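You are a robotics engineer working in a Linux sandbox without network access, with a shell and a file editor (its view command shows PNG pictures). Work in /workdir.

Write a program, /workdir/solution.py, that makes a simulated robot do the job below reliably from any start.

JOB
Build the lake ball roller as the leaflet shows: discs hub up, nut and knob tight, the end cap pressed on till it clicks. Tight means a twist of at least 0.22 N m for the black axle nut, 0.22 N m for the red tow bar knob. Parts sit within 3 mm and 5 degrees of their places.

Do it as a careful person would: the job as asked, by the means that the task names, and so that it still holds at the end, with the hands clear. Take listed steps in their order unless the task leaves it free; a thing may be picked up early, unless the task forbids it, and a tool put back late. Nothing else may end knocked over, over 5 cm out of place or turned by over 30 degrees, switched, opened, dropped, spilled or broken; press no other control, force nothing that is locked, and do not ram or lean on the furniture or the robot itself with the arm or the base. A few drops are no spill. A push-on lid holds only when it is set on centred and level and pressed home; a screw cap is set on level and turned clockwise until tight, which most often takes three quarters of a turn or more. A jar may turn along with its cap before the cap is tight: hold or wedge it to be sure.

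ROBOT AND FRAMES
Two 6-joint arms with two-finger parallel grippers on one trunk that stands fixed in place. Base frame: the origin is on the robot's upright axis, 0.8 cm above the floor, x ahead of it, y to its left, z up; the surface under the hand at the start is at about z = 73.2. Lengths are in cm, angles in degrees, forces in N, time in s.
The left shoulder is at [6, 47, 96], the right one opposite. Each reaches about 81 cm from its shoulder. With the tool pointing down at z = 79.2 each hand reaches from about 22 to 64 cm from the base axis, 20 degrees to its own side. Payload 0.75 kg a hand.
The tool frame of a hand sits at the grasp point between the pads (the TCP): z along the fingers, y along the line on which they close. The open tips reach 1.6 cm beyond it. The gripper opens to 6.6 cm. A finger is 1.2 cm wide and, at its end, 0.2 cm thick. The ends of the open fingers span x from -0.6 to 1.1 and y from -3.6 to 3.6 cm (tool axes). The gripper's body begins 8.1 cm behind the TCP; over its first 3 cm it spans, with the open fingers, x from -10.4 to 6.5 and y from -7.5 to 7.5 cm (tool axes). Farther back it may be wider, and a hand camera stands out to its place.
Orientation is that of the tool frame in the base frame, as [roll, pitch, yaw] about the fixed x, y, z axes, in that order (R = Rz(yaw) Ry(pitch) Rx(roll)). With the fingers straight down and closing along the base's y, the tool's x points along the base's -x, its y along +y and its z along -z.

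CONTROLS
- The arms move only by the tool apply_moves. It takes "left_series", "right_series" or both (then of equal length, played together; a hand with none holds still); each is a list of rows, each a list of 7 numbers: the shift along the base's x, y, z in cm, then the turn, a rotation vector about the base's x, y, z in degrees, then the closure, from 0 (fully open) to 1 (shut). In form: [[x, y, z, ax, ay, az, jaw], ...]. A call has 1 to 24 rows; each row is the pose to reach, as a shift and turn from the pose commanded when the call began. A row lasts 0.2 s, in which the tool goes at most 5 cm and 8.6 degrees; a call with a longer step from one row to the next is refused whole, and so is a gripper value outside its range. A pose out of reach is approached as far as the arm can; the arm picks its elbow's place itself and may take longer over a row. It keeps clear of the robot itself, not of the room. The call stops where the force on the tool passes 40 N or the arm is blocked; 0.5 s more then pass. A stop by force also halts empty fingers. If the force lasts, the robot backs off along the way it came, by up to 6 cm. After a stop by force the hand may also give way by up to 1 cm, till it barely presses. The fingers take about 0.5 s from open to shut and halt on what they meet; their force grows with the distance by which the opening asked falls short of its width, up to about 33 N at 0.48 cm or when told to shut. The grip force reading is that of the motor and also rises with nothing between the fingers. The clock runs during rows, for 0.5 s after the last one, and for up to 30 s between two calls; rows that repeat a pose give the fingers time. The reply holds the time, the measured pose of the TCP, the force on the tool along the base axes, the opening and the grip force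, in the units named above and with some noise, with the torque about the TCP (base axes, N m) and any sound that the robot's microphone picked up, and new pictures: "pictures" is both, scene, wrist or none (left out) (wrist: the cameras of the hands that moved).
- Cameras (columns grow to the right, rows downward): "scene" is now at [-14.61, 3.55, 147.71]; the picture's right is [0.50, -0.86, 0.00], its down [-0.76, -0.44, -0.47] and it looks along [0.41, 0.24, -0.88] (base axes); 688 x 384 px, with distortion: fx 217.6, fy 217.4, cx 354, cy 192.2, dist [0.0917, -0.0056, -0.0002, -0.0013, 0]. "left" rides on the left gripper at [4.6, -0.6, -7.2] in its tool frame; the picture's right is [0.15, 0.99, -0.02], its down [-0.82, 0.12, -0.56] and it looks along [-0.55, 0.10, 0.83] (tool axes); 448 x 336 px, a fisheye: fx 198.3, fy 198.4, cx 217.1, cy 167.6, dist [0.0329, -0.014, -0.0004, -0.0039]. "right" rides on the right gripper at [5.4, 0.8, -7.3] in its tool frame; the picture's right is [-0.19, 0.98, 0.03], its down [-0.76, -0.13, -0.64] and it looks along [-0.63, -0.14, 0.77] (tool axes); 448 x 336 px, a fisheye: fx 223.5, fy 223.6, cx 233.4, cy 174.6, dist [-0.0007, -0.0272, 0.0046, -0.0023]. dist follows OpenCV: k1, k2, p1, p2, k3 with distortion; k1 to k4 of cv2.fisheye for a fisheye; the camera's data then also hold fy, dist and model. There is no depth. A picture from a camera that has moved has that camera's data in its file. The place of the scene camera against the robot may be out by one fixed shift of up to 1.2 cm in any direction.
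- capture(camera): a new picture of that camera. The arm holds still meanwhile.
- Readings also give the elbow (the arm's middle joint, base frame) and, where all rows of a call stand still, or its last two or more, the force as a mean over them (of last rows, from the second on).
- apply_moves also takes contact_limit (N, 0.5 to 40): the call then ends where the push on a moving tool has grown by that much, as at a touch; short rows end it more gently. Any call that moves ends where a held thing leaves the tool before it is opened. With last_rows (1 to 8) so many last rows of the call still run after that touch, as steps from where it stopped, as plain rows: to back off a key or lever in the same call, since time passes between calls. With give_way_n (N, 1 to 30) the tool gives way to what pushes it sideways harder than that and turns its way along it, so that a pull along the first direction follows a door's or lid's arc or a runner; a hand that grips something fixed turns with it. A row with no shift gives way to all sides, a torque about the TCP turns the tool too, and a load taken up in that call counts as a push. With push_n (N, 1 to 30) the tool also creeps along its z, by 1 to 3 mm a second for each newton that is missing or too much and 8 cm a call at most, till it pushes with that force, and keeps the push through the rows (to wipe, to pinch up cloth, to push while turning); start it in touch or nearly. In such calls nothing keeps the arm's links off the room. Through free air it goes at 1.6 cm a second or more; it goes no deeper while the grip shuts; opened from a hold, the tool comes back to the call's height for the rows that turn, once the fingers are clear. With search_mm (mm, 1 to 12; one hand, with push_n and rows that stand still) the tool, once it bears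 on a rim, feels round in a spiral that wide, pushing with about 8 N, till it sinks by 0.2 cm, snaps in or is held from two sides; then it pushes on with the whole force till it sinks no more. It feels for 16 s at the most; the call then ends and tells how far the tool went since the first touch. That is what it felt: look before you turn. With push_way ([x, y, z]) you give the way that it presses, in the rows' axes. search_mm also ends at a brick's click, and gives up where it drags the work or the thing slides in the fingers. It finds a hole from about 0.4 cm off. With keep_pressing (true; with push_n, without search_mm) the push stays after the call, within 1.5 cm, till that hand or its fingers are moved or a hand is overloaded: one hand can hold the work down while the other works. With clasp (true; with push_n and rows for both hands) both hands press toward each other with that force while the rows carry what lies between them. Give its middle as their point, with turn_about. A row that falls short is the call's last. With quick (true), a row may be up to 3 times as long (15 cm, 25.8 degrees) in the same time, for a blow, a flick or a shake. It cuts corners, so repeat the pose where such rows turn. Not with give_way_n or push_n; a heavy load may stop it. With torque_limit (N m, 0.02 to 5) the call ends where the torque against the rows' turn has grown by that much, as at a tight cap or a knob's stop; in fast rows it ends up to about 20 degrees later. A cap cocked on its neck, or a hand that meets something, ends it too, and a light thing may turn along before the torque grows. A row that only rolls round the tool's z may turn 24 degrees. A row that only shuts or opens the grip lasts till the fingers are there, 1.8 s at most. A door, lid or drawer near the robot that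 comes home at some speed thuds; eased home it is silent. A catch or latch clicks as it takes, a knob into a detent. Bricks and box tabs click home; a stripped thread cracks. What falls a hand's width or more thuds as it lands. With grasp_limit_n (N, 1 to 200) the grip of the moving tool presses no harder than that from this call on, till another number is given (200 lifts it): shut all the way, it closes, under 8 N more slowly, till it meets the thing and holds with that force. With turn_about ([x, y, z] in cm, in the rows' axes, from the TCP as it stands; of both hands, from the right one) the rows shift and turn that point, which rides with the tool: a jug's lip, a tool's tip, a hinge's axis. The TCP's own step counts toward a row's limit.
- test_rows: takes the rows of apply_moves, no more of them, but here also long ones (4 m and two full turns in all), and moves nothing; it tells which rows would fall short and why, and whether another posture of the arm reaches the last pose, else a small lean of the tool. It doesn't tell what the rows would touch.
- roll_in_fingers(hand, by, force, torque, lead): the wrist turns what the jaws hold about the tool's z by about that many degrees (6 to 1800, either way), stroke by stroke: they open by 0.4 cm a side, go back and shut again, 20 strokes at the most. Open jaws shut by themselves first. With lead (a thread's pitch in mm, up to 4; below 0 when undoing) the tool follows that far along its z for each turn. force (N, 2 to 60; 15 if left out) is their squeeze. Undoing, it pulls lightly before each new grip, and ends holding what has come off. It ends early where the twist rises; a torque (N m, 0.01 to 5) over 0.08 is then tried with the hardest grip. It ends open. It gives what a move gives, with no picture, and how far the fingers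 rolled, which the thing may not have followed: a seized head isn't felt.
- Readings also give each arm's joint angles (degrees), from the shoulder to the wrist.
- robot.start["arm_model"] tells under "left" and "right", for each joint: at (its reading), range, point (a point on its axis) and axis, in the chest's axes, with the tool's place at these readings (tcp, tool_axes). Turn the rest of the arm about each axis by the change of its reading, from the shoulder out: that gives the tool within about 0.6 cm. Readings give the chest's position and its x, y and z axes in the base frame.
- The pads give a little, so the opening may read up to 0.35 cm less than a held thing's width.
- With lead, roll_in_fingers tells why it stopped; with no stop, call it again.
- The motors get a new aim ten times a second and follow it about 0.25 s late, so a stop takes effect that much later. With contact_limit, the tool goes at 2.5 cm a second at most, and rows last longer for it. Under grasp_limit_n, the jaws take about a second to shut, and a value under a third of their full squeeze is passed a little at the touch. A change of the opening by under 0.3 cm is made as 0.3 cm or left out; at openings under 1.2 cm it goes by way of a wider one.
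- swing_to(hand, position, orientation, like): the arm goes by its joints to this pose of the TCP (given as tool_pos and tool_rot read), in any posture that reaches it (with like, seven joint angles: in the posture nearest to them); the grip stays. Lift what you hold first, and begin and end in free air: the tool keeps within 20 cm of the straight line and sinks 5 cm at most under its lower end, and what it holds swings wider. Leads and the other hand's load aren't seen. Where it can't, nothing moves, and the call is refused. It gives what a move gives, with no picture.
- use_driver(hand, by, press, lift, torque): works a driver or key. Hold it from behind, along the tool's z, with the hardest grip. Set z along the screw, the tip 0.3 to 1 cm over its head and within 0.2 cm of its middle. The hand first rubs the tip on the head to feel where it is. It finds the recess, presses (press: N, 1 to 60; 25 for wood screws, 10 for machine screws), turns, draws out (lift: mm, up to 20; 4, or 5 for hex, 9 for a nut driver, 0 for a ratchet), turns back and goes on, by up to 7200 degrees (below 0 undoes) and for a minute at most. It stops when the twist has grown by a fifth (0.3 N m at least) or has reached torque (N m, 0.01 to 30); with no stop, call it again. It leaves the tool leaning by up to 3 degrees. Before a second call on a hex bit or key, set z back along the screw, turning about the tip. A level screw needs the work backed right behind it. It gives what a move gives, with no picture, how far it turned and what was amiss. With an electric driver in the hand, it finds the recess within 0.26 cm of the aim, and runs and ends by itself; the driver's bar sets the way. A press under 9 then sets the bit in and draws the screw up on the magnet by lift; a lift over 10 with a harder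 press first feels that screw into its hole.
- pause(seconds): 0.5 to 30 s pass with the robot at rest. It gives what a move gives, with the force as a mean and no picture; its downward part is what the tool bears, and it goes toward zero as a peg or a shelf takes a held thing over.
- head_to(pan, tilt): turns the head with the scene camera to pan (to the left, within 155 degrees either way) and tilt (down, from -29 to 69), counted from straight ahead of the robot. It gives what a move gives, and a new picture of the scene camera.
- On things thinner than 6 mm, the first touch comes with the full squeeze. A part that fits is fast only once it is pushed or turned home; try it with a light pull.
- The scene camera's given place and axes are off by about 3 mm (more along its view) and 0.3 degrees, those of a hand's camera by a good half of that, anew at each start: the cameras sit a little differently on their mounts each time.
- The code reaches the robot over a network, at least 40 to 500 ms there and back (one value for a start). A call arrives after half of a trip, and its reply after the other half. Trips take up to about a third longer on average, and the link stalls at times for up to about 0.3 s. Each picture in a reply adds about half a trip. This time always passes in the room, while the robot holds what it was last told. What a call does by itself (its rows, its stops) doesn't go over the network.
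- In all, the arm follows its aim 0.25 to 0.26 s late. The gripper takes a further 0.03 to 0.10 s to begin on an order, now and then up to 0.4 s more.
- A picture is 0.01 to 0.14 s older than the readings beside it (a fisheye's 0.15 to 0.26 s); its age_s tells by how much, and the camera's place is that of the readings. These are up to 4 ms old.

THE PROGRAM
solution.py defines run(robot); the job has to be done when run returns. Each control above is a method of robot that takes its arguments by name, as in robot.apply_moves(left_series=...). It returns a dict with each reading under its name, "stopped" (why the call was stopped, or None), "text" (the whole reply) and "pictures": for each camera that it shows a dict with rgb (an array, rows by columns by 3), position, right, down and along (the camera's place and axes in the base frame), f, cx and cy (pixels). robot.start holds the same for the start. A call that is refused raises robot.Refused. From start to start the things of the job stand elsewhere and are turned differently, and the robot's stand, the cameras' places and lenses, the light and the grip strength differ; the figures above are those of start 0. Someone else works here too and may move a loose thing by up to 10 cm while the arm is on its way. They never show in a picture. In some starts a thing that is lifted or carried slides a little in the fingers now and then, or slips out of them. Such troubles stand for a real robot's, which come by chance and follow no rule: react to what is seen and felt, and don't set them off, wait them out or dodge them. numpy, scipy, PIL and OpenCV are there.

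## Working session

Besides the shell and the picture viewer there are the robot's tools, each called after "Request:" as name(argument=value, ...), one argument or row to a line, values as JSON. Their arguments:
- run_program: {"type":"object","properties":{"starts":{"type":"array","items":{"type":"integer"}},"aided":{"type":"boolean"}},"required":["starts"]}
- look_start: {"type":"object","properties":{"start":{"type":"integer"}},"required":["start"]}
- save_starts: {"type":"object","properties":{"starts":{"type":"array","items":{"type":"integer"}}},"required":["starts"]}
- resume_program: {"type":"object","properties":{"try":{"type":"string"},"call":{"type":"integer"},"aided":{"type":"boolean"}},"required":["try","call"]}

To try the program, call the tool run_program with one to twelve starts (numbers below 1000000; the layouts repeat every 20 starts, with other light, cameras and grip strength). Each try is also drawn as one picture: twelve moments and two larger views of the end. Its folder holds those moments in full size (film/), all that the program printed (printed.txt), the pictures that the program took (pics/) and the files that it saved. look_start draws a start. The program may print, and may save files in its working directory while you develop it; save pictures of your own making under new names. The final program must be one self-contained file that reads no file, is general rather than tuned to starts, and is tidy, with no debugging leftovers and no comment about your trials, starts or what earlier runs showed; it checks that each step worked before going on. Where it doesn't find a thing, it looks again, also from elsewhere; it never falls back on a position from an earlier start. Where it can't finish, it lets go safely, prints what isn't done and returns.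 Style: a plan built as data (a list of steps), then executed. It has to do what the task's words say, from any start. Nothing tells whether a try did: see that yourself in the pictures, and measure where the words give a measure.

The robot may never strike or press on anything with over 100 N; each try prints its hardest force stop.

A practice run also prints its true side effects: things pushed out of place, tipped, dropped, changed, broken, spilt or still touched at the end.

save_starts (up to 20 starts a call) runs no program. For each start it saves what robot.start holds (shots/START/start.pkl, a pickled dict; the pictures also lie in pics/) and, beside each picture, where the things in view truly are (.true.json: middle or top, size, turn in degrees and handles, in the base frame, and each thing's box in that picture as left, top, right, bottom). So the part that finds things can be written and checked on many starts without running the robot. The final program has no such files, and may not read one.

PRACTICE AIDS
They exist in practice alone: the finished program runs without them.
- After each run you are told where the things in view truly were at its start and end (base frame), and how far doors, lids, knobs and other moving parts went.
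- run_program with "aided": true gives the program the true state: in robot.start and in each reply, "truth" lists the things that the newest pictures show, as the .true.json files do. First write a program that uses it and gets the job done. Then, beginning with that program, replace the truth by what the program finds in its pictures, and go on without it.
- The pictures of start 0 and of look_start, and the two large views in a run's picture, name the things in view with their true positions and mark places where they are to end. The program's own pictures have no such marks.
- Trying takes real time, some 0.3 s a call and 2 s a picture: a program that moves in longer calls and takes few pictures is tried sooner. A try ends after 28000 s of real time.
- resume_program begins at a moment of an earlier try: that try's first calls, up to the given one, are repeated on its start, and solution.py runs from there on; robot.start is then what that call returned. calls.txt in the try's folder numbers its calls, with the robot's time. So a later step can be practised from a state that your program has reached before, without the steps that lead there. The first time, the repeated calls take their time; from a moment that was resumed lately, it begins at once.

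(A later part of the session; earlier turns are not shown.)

Request:
run_program(
  starts=[136,137,138,139,140,141,142,143,144,145,146,147],
  aided=true,
)

```text
start 136: the program ran to its end; ended at 1792 s after 581 calls; force stops 0; side effects: none; picture: runs/039_start136/film.png
truly, at the start (base frame, cm): white bush middle [32.4, -19.5, 74.9], turned -37.0 degrees; orange disc middle [58.3, 72.8, 75.2], turned -110.0 degrees; black spacer middle [59.2, 29.0, 75.7], turned 4.0 degrees; green disc middle [51.7, 54.2, 75.2], turned -120.0 degrees; black spacer middle [30.0, -8.0, 75.7], turned -98.0 degrees; green disc middle [62.1, 16.7, 75.2], turned 0.0 degrees; black spacer middle [40.2, 3.9, 75.7], turned 154.0 degrees; green disc middle [42.7, 76.2, 75.2], turned 33.0 degrees; black spacer middle [39.9, 12.5, 75.7], turned 142.0 degrees; orange disc middle [38.6, 53.2, 75.2], turned 166.0 degrees; white bush middle [46.4, 1.3, 74.9], turned 112.0 degrees; grey sleeve middle [55.3, -7.0, 80.1], turned -37.0 degrees; yellow rope bobbin middle [43.1, 18.4, 75.5], turned -57.0 degrees; grey sleeve middle [56.9, -12.8, 80.1], turned 136.0 degrees; side bar middle [41.3, 34.4, 76.3], turned 75.0 degrees; black axle nut middle [28.5, 13.1, 75.4], turned -96.0 degrees
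truly, at the end (base frame, cm): orange disc middle [51.7, 35.7, 94.5], turned -169.0 degrees; green disc middle [51.7, 35.7, 90.2], turned -45.0 degrees; green disc middle [51.7, 35.7, 85.8], turned -69.0 degrees; green disc middle [51.5, 35.7, 81.5], turned -47.0 degrees; black spacer middle [51.7, 35.8, 79.3], turned 131.0 degrees; orange disc middle [51.6, 35.8, 77.2], turned -36.0 degrees; grey sleeve middle [50.8, 26.6, 79.9], turned 37.0 degrees; yellow rope bobbin middle [50.8, 26.6, 85.9], turned -52.0 degrees; grey sleeve middle [50.8, 26.6, 91.9], turned -15.0 degrees; side bar middle [51.3, 31.1, 97.2], turned -95.0 degrees; black axle nut middle [51.6, 35.7, 98.7], turned 69.0 degrees; red tow bar knob middle [50.8, 26.6, 98.7], turned 50.0 degrees; blue end cap middle [51.6, 35.7, 100.8], turned -9.0 degrees
The roller is built.

start 137: the program ran to its end; ended at 1969 s after 593 calls; force stops 0; side effects: none; picture: runs/039_start137/film.png
truly, at the start (base frame, cm): white bush middle [24.9, -14.9, 74.6], turned -129.0 degrees; orange disc middle [55.9, 68.8, 74.8], turned 125.0 degrees; black spacer middle [60.0, 6.5, 75.3], turned -31.0 degrees; green disc middle [36.6, 58.2, 74.8], turned -129.0 degrees; black spacer middle [27.9, 25.2, 75.3], turned -167.0 degrees; green disc middle [55.3, 47.8, 74.8], turned -9.0 degrees; black spacer middle [27.1, 7.5, 75.3], turned 142.0 degrees; green disc middle [32.6, 76.7, 74.8], turned -59.0 degrees; black spacer middle [48.5, 35.2, 75.3], turned -172.0 degrees; orange disc middle [65.8, 25.3, 74.8], turned -33.0 degrees; white bush middle [43.3, 21.7, 74.6], turned -65.0 degrees; grey sleeve middle [37.6, 4.4, 79.8], turned 134.0 degrees; yellow rope bobbin middle [58.1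, 33.8, 75.2], turned 156.0 degrees; grey sleeve middle [34.1, -1.8, 79.8], turned 47.0 degrees; side bar middle [24.8, 38.4, 76.0], turned -99.0 degrees; black axle nut middle [34.8, -10.6, 75.0], turned -163.0 degrees
truly, at the end (base frame, cm): orange disc middle [44.5, 44.1, 76.8], turned 14.0 degrees; green disc middle [44.4, 44.1, 81.2], turned 17.0 degrees; green disc middle [44.5, 44.0, 89.8], turned 53.0 degrees; green disc middle [44.4, 44.1, 85.5], turned 158.0 degrees; orange disc middle [44.5, 44.1, 94.2], turned -25.0 degrees; grey sleeve middle [44.3, 34.9, 79.6], turned -41.0 degrees; yellow rope bobbin middle [44.3, 34.9, 85.6], turned 107.0 degrees; grey sleeve middle [44.4, 34.9, 91.6], turned -144.0 degrees; side bar middle [44.4, 39.4, 96.9], turned -91.0 degrees; black axle nut middle [44.5, 44.1, 98.3], turned -40.0 degrees; red tow bar knob middle [44.3, 34.9, 98.3], turned 171.0 degrees; blue end cap middle [44.5, 44.1, 100.4], turned 15.0 degrees; bar rest middle [24.8, 38.4, 74.8], turned -101.0 degrees
The roller is built.

start 138: the program ran to its end; ended at 1813 s after 631 calls; force stops 0; side effects: none; picture: runs/039_start138/film.png
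truly, at the start (base frame, cm): white bush middle [35.6, -13.3, 74.2], turned -101.0 degrees; orange disc middle [35.3, 46.5, 74.4], turned 112.0 degrees; black spacer middle [57.4, 37.9, 74.9], turned -99.0 degrees; green disc middle [47.2, 71.4, 74.4], turned 167.0 degrees; black spacer middle [29.2, 24.9, 74.9], turned -22.0 degrees; green disc middle [63.6, 8.6, 74.4], turned -144.0 degrees; black spacer middle [40.5, -4.5, 74.9], turned -74.0 degrees; green disc middle [33.6, 67.0, 74.4], turned 14.0 degrees; black spacer middle [52.7, -20.0, 74.9], turned -60.0 degrees; orange disc middle [54.0, 52.5, 74.4], turned 63.0 degrees; white bush middle [40.4, 19.8, 74.2], turned -144.0 degrees; grey sleeve middle [57.6, -7.7, 79.4], turned -110.0 degrees; yellow rope bobbin middle [43.7, 5.3, 74.8], turned -61.0 degrees; grey sleeve middle [56.0, -12.4, 79.4], turned 63.0 degrees; side bar middle [34.3, 30.6, 75.6], turned -76.0 degrees; black axle nut middle [33.8, 11.2, 74.6], turned 28.0 degrees
truly, at the end (base frame, cm): white bush middle [51.5, 33.8, 95.2], turned -43.0 degrees; orange disc middle [51.5, 33.7, 93.7], turned -69.0 degrees; green disc middle [51.5, 33.8, 85.1], turned 93.0 degrees; green disc middle [51.4, 33.7, 89.4], turned -105.0 degrees; green disc middle [51.4, 33.8, 80.7], turned -98.0 degrees; orange disc middle [51.4, 33.8, 76.4], turned -35.0 degrees; grey sleeve middle [51.7, 24.6, 91.2], turned 109.0 degrees; yellow rope bobbin middle [51.7, 24.6, 85.2], turned -5.0 degrees; grey sleeve middle [51.7, 24.6, 79.2], turned -110.0 degrees; side bar middle [51.5, 29.1, 96.5], turned 92.0 degrees; black axle nut middle [51.4, 33.8, 97.9], turned -58.0 degrees; red tow bar knob middle [51.7, 24.6, 97.9], turned -144.0 degrees; blue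 end cap middle [51.4, 33.8, 100.0], turned -111.0 degrees
The roller is built.

start 139: the program ran to its end; ended at 1276 s after 373 calls; force stops 0; side effects: none; picture: runs/039_start139/film.png
truly, at the start (base frame, cm): white bush middle [60.9, -31.5, 74.2], turned 51.0 degrees; orange disc middle [37.0, 33.6, 74.4], turned -156.0 degrees; black spacer middle [45.7, -25.5, 74.9], turned 132.0 degrees; green disc middle [56.2, 61.3, 74.4], turned -62.0 degrees; black spacer middle [35.9, 0.0, 74.9], turned -146.0 degrees; green disc middle [52.5, 41.4, 74.4], turned 16.0 degrees; black spacer middle [66.3, 11.1, 74.9], turned -179.0 degrees; green disc middle [37.1, 64.7, 74.4], turned 7.0 degrees; black spacer middle [46.0, 2.1, 74.9], turned -158.0 degrees; orange disc middle [62.6, 26.1, 74.4], turned -146.0 degrees; white bush middle [38.6, -9.1, 74.2], turned 109.0 degrees; grey sleeve middle [63.4, -19.2, 79.4], turned -153.0 degrees; yellow rope bobbin middle [46.5, -16.3, 74.8], turned -138.0 degrees; grey sleeve middle [64.8, -22.1, 79.4], turned 119.0 degrees; side bar middle [35.6, 18.9, 75.6], turned 107.0 degrees; black axle nut middle [47.7, -4.8, 74.6], turned -102.0 degrees
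truly, at the end (base frame, cm): white bush middle [60.9, -31.5, 74.2], turned 51.0 degrees; orange disc middle [37.0, 33.6, 74.4], turned -156.0 degrees; green disc middle [54.6, 22.6, 85.1], turned -137.0 degrees; green disc middle [54.5, 22.6, 80.7], turned -45.0 degrees; black spacer middle [66.3, 11.1, 74.9], turned -179.0 degrees; green disc middle [54.6, 22.7, 89.4], turned -111.0 degrees; orange disc middle [54.6, 22.6, 76.4], turned 8.0 degrees; grey sleeve middle [37.4, -1.1, 78.4], turned 19.0 degrees; yellow rope bobbin middle [46.5, -16.3, 74.8], turned -138.0 degrees; grey sleeve middle [64.6, -22.3, 79.4], turned 127.0 degrees; side bar middle [35.6, 18.9, 75.6], turned 107.0 degrees; black axle nut middle [47.7, -4.8, 74.6], turned -102.0 degrees; red tow bar knob middle [41.1, -15.8, 74.6], turned -102.0 degrees; blue end cap middle [42.8, 14.3, 74.4], turned -101.0 degrees
thread black spacer (axle): the black spacer is out of reach
thread black spacer (axle): the black spacer is out of reach
thread black spacer (axle): the black spacer is out of reach
thread black spacer (axle): the black spacer is out of reach
thread black spacer (axle): the black spacer is out of reach
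thread black spacer (axle): the black spacer is out of reach
Stopped because the black spacer is out of reach. Not done: thread black spacer (axle); thread orange disc (axle)

start 140: the program ran to its end; ended at 2073 s after 607 calls; force stops 0; side effects: none; picture: runs/039_start140/film.png
truly, at the start (base frame, cm): white bush middle [32.1, 7.5, 73.8], turned -108.0 degrees; orange disc middle [60.6, 11.9, 74.0], turned -178.0 degrees; black spacer middle [46.5, 15.7, 74.5], turned 45.0 degrees; green disc middle [42.6, 46.4, 74.0], turned 113.0 degrees; black spacer middle [32.2, -23.7, 74.5], turned -16.0 degrees; green disc middle [67.6, 66.0, 74.0], turned -74.0 degrees; black spacer middle [47.9, 28.0, 74.5], turned -131.0 degrees; green disc middle [47.9, 66.4, 74.0], turned 120.0 degrees; black spacer middle [60.9, -7.1, 74.5], turned 88.0 degrees; orange disc middle [59.9, 49.7, 74.0], turned -176.0 degrees; white bush middle [41.2, -8.2, 73.8], turned -14.0 degrees; grey sleeve middle [48.2, -1.9, 79.0], turned -124.0 degrees; yellow rope bobbin middle [40.3, -13.4, 74.4], turned -43.0 degrees; grey sleeve middle [47.2, -7.4, 79.0], turned 139.0 degrees; side bar middle [38.9, 19.6, 75.2], turned -66.0 degrees; black axle nut middle [32.1, 2.7, 74.2], turned 33.0 degrees
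truly, at the end (base frame, cm): orange disc middle [54.5, 29.6, 93.3], turned 169.0 degrees; black spacer middle [54.5, 29.6, 82.5], turned 34.0 degrees; green disc middle [54.4, 29.6, 80.3], turned 33.0 degrees; green disc middle [54.5, 29.6, 89.0], turned -58.0 degrees; green disc middle [54.4, 29.6, 84.6], turned 35.0 degrees; orange disc middle [54.4, 29.6, 76.0], turned 98.0 degrees; grey sleeve middle [53.4, 20.5, 78.8], turned 1.0 degrees; yellow rope bobbin middle [53.4, 20.5, 84.7], turned 43.0 degrees; grey sleeve middle [53.5, 20.5, 90.7], turned -127.0 degrees; side bar middle [53.9, 25.0, 96.1], turned 83.0 degrees; black axle nut middle [54.5, 29.6, 97.5], turned 175.0 degrees; red tow bar knob middle [53.4, 20.5, 97.5], turned 35.0 degrees; blue end cap middle [54.5, 29.6, 99.6], turned 142.0 degrees
thread grey sleeve (tow bar): the grey sleeve has shifted in the fingers
The roller is built.

start 141: the program ran to its end; ended at 1891 s after 619 calls; force stops 0; side effects: none; picture: runs/039_start141/film.png
truly, at the start (base frame, cm): white bush middle [38.5, 7.5, 74.2], turned 26.0 degrees; orange disc middle [40.6, 56.4, 74.4], turned -177.0 degrees; black spacer middle [34.7, -7.2, 74.9], turned 73.0 degrees; green disc middle [29.9, 35.2, 74.4], turned 31.0 degrees; black spacer middle [27.3, -4.9, 74.9], turned 151.0 degrees; green disc middle [51.1, 33.1, 74.4], turned -165.0 degrees; black spacer middle [61.3, -19.7, 74.9], turned 171.0 degrees; green disc middle [54.9, 8.2, 74.4], turned 21.0 degrees; black spacer middle [29.5, 22.2, 74.9], turned 93.0 degrees; orange disc middle [22.7, 54.8, 74.4], turned 177.0 degrees; white bush middle [36.5, 16.4, 74.2], turned -54.0 degrees; grey sleeve middle [42.3, -15.5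, 79.4], turned 58.0 degrees; yellow rope bobbin middle [53.8, -4.4, 74.8], turned 149.0 degrees; grey sleeve middle [43.2, -19.0, 79.4], turned -13.0 degrees; side bar middle [25.8, 11.2, 75.6], turned 101.0 degrees; black axle nut middle [33.1, -14.6, 74.6], turned -156.0 degrees
truly, at the end (base frame, cm): orange disc middle [42.0, 20.8, 76.4], turned 60.0 degrees; green disc middle [42.0, 20.8, 85.1], turned -165.0 degrees; green disc middle [42.0, 20.8, 89.4], turned -106.0 degrees; green disc middle [42.1, 20.8, 80.8], turned -65.0 degrees; orange disc middle [42.1, 20.8, 93.8], turned -4.0 degrees; grey sleeve middle [43.1, 11.7, 79.2], turned 119.0 degrees; yellow rope bobbin middle [43.1, 11.7, 85.2], turned 141.0 degrees; grey sleeve middle [43.0, 11.6, 91.2], turned 98.0 degrees; side bar middle [42.6, 16.1, 96.5], turned -84.0 degrees; black axle nut middle [42.1, 20.8, 97.9], turned -80.0 degrees; red tow bar knob middle [43.0, 11.6, 97.9], turned -91.0 degrees; blue end cap middle [42.1, 20.8, 100.0], turned 93.0 degrees
The roller is built.

start 142: the program ran to its end; ended at 1831 s after 582 calls; force stops 0; side effects: none; picture: runs/039_start142/film.png
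truly, at the start (base frame, cm): white bush middle [45.3, 0.3, 74.7], turned 167.0 degrees; orange disc middle [29.6, 38.1, 74.9], turned -175.0 degrees; black spacer middle [52.7, -14.6, 75.4], turned -157.0 degrees; green disc middle [45.6, 55.9, 74.9], turned -26.0 degrees; black spacer middle [46.5, -8.5, 75.4], turned 117.0 degrees; green disc middle [52.9, 12.2, 74.9], turned 180.0 degrees; black spacer middle [56.2, -0.4, 75.4], turned 118.0 degrees; green disc middle [27.7, 62.3, 74.9], turned -47.0 degrees; black spacer middle [31.1, 25.6, 75.4], turned 61.0 degrees; orange disc middle [47.8, 40.1, 74.9], turned -29.0 degrees; white bush middle [33.1, 12.9, 74.7], turned -27.0 degrees; grey sleeve middle [33.3, -13.8, 79.9], turned -70.0 degrees; yellow rope bobbin middle [35.9, -31.6, 75.3], turned 179.0 degrees; grey sleeve middle [33.1, -18.4, 79.9], turned 95.0 degrees; side bar middle [27.3, 16.3, 76.1], turned 111.0 degrees; black axle nut middle [23.3, 0.4, 75.1], turned 156.0 degrees
truly, at the end (base frame, cm): white bush middle [43.3, 24.3, 95.7], turned 173.0 degrees; orange disc middle [43.4, 24.2, 94.3], turned -6.0 degrees; green disc middle [43.3, 24.2, 85.6], turned -105.0 degrees; green disc middle [43.3, 24.2, 81.3], turned 79.0 degrees; green disc middle [43.4, 24.3, 89.9], turned -166.0 degrees; orange disc middle [43.3, 24.3, 76.9], turned -77.0 degrees; grey sleeve middle [43.4, 15.1, 79.7], turned 61.0 degrees; yellow rope bobbin middle [43.3, 15.1, 85.7], turned -7.0 degrees; grey sleeve middle [43.3, 15.0, 91.7], turned 141.0 degrees; side bar middle [43.4, 19.6, 97.0], turned -90.0 degrees; black axle nut middle [43.3, 24.3, 98.4], turned -71.0 degrees; red tow bar knob middle [43.4, 15.1, 98.4], turned -33.0 degrees; blue end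 cap middle [43.3, 24.3, 100.5], turned 132.0 degrees
The roller is built.

start 143: the program ran to its end; ended at 1828 s after 482 calls; force stops 0; side effects: none; picture: runs/039_start143/film.png
truly, at the start (base frame, cm): white bush middle [33.4, -25.9, 75.2], turned -152.0 degrees; orange disc middle [56.5, 62.3, 75.5], turned 131.0 degrees; black spacer middle [30.1, 30.2, 76.0], turned -143.0 degrees; green disc middle [60.4, 47.1, 75.5], turned 172.0 degrees; black spacer middle [25.1, -13.5, 76.0], turned 160.0 degrees; green disc middle [66.9, 18.2, 75.5], turned 79.0 degrees; black spacer middle [25.6, -1.3, 76.0], turned -80.0 degrees; green disc middle [42.8, 69.9, 75.5], turned -88.0 degrees; black spacer middle [29.5, -22.8, 76.0], turned -22.0 degrees; orange disc middle [42.0, 50.0, 75.5], turned -10.0 degrees; white bush middle [46.2, 7.4, 75.2], turned 104.0 degrees; grey sleeve middle [39.3, -3.8, 80.4], turned -89.0 degrees; yellow rope bobbin middle [46.7, -8.7, 75.8], turned -42.0 degrees; grey sleeve middle [39.0, -7.5, 80.4], turned 27.0 degrees; side bar middle [36.2, 31.1, 76.6], turned 80.0 degrees; black axle nut middle [56.6, 18.5, 75.7], turned 140.0 degrees
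truly, at the end (base frame, cm): white bush middle [49.1, 32.1, 96.3], turned -26.0 degrees; orange disc middle [49.1, 32.1, 77.5], turned 69.0 degrees; green disc middle [49.1, 32.1, 86.1], turned -128.0 degrees; black spacer middle [49.1, 32.2, 84.0], turned -70.0 degrees; green disc middle [49.1, 32.1, 90.5], turned 87.0 degrees; black spacer middle [49.2, 32.1, 79.6], turned 69.0 degrees; green disc middle [49.1, 32.2, 81.8], turned 168.0 degrees; orange disc middle [49.1, 32.1, 94.8], turned -170.0 degrees; grey sleeve middle [48.4, 23.0, 80.2], turned 47.0 degrees; yellow rope bobbin middle [46.7, -8.7, 75.8], turned -42.0 degrees; grey sleeve middle [39.0, -7.3, 80.4], turned 27.0 degrees; side bar middle [36.2, 31.1, 76.6], turned 80.0 degrees; black axle nut middle [31.1, 11.8, 75.7], turned 179.0 degrees; red tow bar knob middle [55.6, -18.8, 75.7], turned 97.0 degrees; blue end cap middle [31.3, 3.7, 75.4], turned 168.0 degrees
thread yellow bobbin (tow bar): no yellow bobbin is found
thread yellow bobbin (tow bar): no yellow bobbin is found
thread yellow bobbin (tow bar): no yellow bobbin is found
thread yellow bobbin (tow bar): no yellow bobbin is found
thread yellow bobbin (tow bar): no yellow bobbin is found
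thread yellow bobbin (tow bar): no yellow bobbin is found
Stopped because no yellow bobbin is found. Not done: thread yellow bobbin (tow bar); thread grey sleeve (tow bar)

start 144: the program ran to its end; ended at 1825 s after 538 calls; force stops 0; side effects: none; picture: runs/039_start144/film.png
truly, at the start (base frame, cm): white bush middle [41.8, -27.6, 74.9], turned -149.0 degrees; orange disc middle [51.3, 67.9, 75.1], turned 13.0 degrees; black spacer middle [55.0, -12.7, 75.6], turned 82.0 degrees; green disc middle [69.2, 61.6, 75.1], turned -103.0 degrees; black spacer middle [51.5, 31.5, 75.6], turned -93.0 degrees; green disc middle [54.8, 41.6, 75.1], turned 171.0 degrees; black spacer middle [57.6, 2.5, 75.6], turned -9.0 degrees; green disc middle [71.0, -17.3, 75.1], turned -55.0 degrees; black spacer middle [39.4, 9.8, 75.6], turned 118.0 degrees; orange disc middle [70.7, 37.5, 75.1], turned 159.0 degrees; white bush middle [51.3, 14.1, 74.9], turned 14.0 degrees; grey sleeve middle [48.9, -2.7, 80.1], turned 160.0 degrees; yellow rope bobbin middle [40.3, -7.4, 75.5], turned 136.0 degrees; grey sleeve middle [46.6, -10.1, 80.1], turned -47.0 degrees; side bar middle [44.5, 26.4, 76.3], turned 82.0 degrees; black axle nut middle [51.8, -32.4, 75.3], turned -162.0 degrees
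truly, at the end (base frame, cm): orange disc middle [60.5, 24.1, 77.1], turned -84.0 degrees; green disc middle [60.5, 24.0, 81.4], turned -157.0 degrees; green disc middle [60.6, 24.0, 85.8], turned -74.0 degrees; green disc middle [60.6, 24.0, 90.1], turned -49.0 degrees; orange disc middle [60.5, 24.0, 94.4], turned -145.0 degrees; grey sleeve middle [59.7, 14.8, 79.9], turned 150.0 degrees; yellow rope bobbin middle [59.7, 14.8, 85.9], turned -104.0 degrees; grey sleeve middle [59.7, 14.9, 91.9], turned -33.0 degrees; side bar middle [57.7, 20.5, 96.4], turned 52.0 degrees; black axle nut middle [51.8, -32.4, 75.3], turned -162.0 degrees; red tow bar knob middle [41.6, -18.1, 75.3], turned 41.0 degrees; blue end cap middle [36.1, -10.7, 75.1], turned 31.0 degrees
bridge side bar (axle): the left arm cannot reach
bridge side bar (axle): the side bar slipped out of the fingers
bridge side bar (axle): the side bar is not seen in its place
bridge side bar (axle): the side bar is not seen in its place
bridge side bar (axle): the side bar is not seen in its place
bridge side bar (axle): the side bar is not seen in its place
Stopped because the side bar is not seen in its place. Not done: bridge side bar (axle); screw on black axle nut (axle)

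start 145: the program ran to its end; ended at 2306 s after 819 calls; force stops 0; side effects: none; picture: runs/039_start145/film.png
truly, at the start (base frame, cm): white bush middle [37.5, 19.5, 74.0], turned -57.0 degrees; orange disc middle [68.9, -16.0, 74.2], turned -96.0 degrees; black spacer middle [27.0, 30.1, 74.7], turned -64.0 degrees; green disc middle [37.5, 28.3, 74.2], turned -83.0 degrees; black spacer middle [30.5, -9.6, 74.7], turned -123.0 degrees; green disc middle [46.1, 45.5, 74.2], turned 65.0 degrees; black spacer middle [46.2, -30.5, 74.7], turned -90.0 degrees; green disc middle [32.5, 46.0, 74.2], turned 112.0 degrees; black spacer middle [45.4, -5.2, 74.7], turned 28.0 degrees; orange disc middle [57.9, 19.9, 74.2], turned -171.0 degrees; white bush middle [63.1, 3.8, 74.0], turned 2.0 degrees; grey sleeve middle [50.9, -30.6, 79.2], turned -55.0 degrees; yellow rope bobbin middle [42.3, -8.7, 74.6], turned 32.0 degrees; grey sleeve middle [54.2, -34.3, 79.2], turned -139.0 degrees; side bar middle [29.2, 14.2, 75.4], turned -88.0 degrees; black axle nut middle [34.2, -37.8, 74.4], turned 95.0 degrees
truly, at the end (base frame, cm): orange disc middle [49.0, 12.7, 93.5], turned -81.0 degrees; green disc middle [48.9, 12.7, 80.5], turned 178.0 degrees; green disc middle [49.0, 12.6, 84.9], turned -17.0 degrees; black spacer middle [49.0, 12.6, 87.0], turned 174.0 degrees; green disc middle [49.0, 12.6, 89.2], turned -1.0 degrees; orange disc middle [49.0, 12.7, 76.2], turned 144.0 degrees; grey sleeve middle [50.0, 3.6, 79.0], turned 14.0 degrees; yellow rope bobbin middle [50.0, 3.6, 85.0], turned 102.0 degrees; grey sleeve middle [50.0, 3.5, 91.0], turned 6.0 degrees; side bar middle [49.5, 8.0, 96.3], turned 96.0 degrees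; black axle nut middle [48.9, 12.7, 97.7], turned -149.0 degrees; red tow bar knob middle [50.0, 3.5, 97.7], turned 16.0 degrees; blue end cap middle [48.9, 12.7, 99.8], turned -82.0 degrees
The roller is built.

start 146: the program ran to its end; ended at 1720 s after 619 calls; force stops 0; side effects: none; picture: runs/039_start146/film.png
truly, at the start (base frame, cm): white bush middle [31.7, -3.6, 75.3], turned 70.0 degrees; orange disc middle [46.4, 64.1, 75.5], turned -36.0 degrees; black spacer middle [38.4, 22.6, 76.0], turned 130.0 degrees; green disc middle [29.8, 44.2, 75.5], turned 100.0 degrees; black spacer middle [30.0, -12.6, 76.0], turned 119.0 degrees; green disc middle [55.3, 15.8, 75.5], turned -154.0 degrees; black spacer middle [23.4, 17.3, 76.0], turned 0.0 degrees; green disc middle [24.5, 69.1, 75.5], turned -9.0 degrees; black spacer middle [59.0, -5.5, 76.0], turned -155.0 degrees; orange disc middle [54.7, 30.7, 75.5], turned -7.0 degrees; white bush middle [38.1, 11.9, 75.3], turned 177.0 degrees; grey sleeve middle [46.9, -2.3, 80.5], turned 12.0 degrees; yellow rope bobbin middle [31.8, 2.3, 75.9], turned 56.0 degrees; grey sleeve middle [44.7, -9.7, 80.5], turned -144.0 degrees; side bar middle [30.3, 27.7, 76.7], turned 89.0 degrees; black axle nut middle [30.9, -18.6, 75.7], turned 110.0 degrees
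truly, at the end (base frame, cm): orange disc middle [41.8, 32.5, 77.5], turned -108.0 degrees; green disc middle [41.9, 32.5, 81.9], turned -75.0 degrees; green disc middle [41.8, 32.5, 86.2], turned -168.0 degrees; black spacer middle [41.9, 32.6, 79.7], turned -148.0 degrees; green disc middle [41.8, 32.5, 90.5], turned -161.0 degrees; orange disc middle [41.8, 32.6, 94.8], turned 147.0 degrees; grey sleeve middle [42.6, 23.4, 80.3], turned 79.0 degrees; yellow rope bobbin middle [42.6, 23.3, 86.3], turned -99.0 degrees; grey sleeve middle [42.5, 23.4, 92.3], turned -53.0 degrees; side bar middle [42.3, 27.9, 97.6], turned -85.0 degrees; black axle nut middle [41.8, 32.5, 99.0], turned -61.0 degrees; red tow bar knob middle [42.6, 23.4, 99.0], turned -140.0 degrees; blue end cap middle [41.8, 32.5, 101.1], turned -74.0 degrees
The roller is built.

start 147: the program ran to its end; ended at 2751 s after 856 calls; force stops 1, the hardest at 40 N; side effects: none; picture: runs/039_start147/film.png
truly, at the start (base frame, cm): white bush middle [29.8, 7.5, 75.1], turned 20.0 degrees; orange disc middle [55.0, 74.3, 75.4], turned -85.0 degrees; black spacer middle [65.7, -6.8, 75.9], turned 68.0 degrees; green disc middle [51.7, 57.3, 75.4], turned -173.0 degrees; black spacer middle [37.1, -1.3, 75.9], turned -2.0 degrees; green disc middle [52.9, 14.1, 75.4], turned 21.0 degrees; black spacer middle [25.5, 17.4, 75.9], turned 103.0 degrees; green disc middle [37.0, 78.8, 75.4], turned -92.0 degrees; black spacer middle [55.8, 28.9, 75.9], turned 85.0 degrees; orange disc middle [36.5, 58.1, 75.4], turned 3.0 degrees; white bush middle [36.9, -6.8, 75.1], turned -100.0 degrees; grey sleeve middle [44.6, -0.1, 80.3], turned 13.0 degrees; yellow rope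 bobbin middle [33.5, 21.7, 75.7], turned 95.0 degrees; grey sleeve middle [45.8, -5.8, 80.3], turned 171.0 degrees; side bar middle [30.4, 38.6, 76.5], turned -147.0 degrees; black axle nut middle [27.2, -14.3, 75.6], turned -145.0 degrees
truly, at the end (base frame, cm): orange disc middle [48.0, 38.7, 94.7], turned -143.0 degrees; green disc middle [47.9, 38.8, 90.4], turned 70.0 degrees; green disc middle [48.0, 38.7, 86.0], turned 44.0 degrees; green disc middle [48.0, 38.8, 81.7], turned -176.0 degrees; orange disc middle [47.9, 38.7, 77.4], turned 175.0 degrees; grey sleeve middle [47.4, 29.5, 92.1], turned -65.0 degrees; yellow rope bobbin middle [47.4, 29.6, 86.1], turned 72.0 degrees; grey sleeve middle [47.4, 29.6, 80.1], turned -61.0 degrees; side bar middle [47.7, 34.1, 97.4], turned -94.0 degrees; black axle nut middle [47.9, 38.7, 98.9], turned 11.0 degrees; red tow bar knob middle [47.3, 29.6, 98.9], turned 53.0 degrees; blue end cap middle [47.9, 38.7, 100.9], turned 130.0 degrees; bar rest middle [29.1, 39.3, 75.3], turned -114.0 degrees
thread grey sleeve (tow bar): the grey sleeve has shifted in the fingers
thread grey sleeve (tow bar): the grey sleeve is out of reach
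The roller is built.
```

```bash
cd /workdir && ls runs | tail -15 && wc -l src/*
```

```text
036_start128
037_start128
038_start128
039_start136
039_start137
039_start138
039_start139
039_start140
039_start141
039_start142
039_start143
039_start144
039_start145
039_start146
039_start147
   180 src/a_geometry.py
   435 src/b_vision.py
   186 src/c_map.py
   142 src/d_plan.py
   206 src/e_hand.py
   517 src/f_bench.py
   361 src/f_job.py
    33 src/g_plan.py
  2060 total
```

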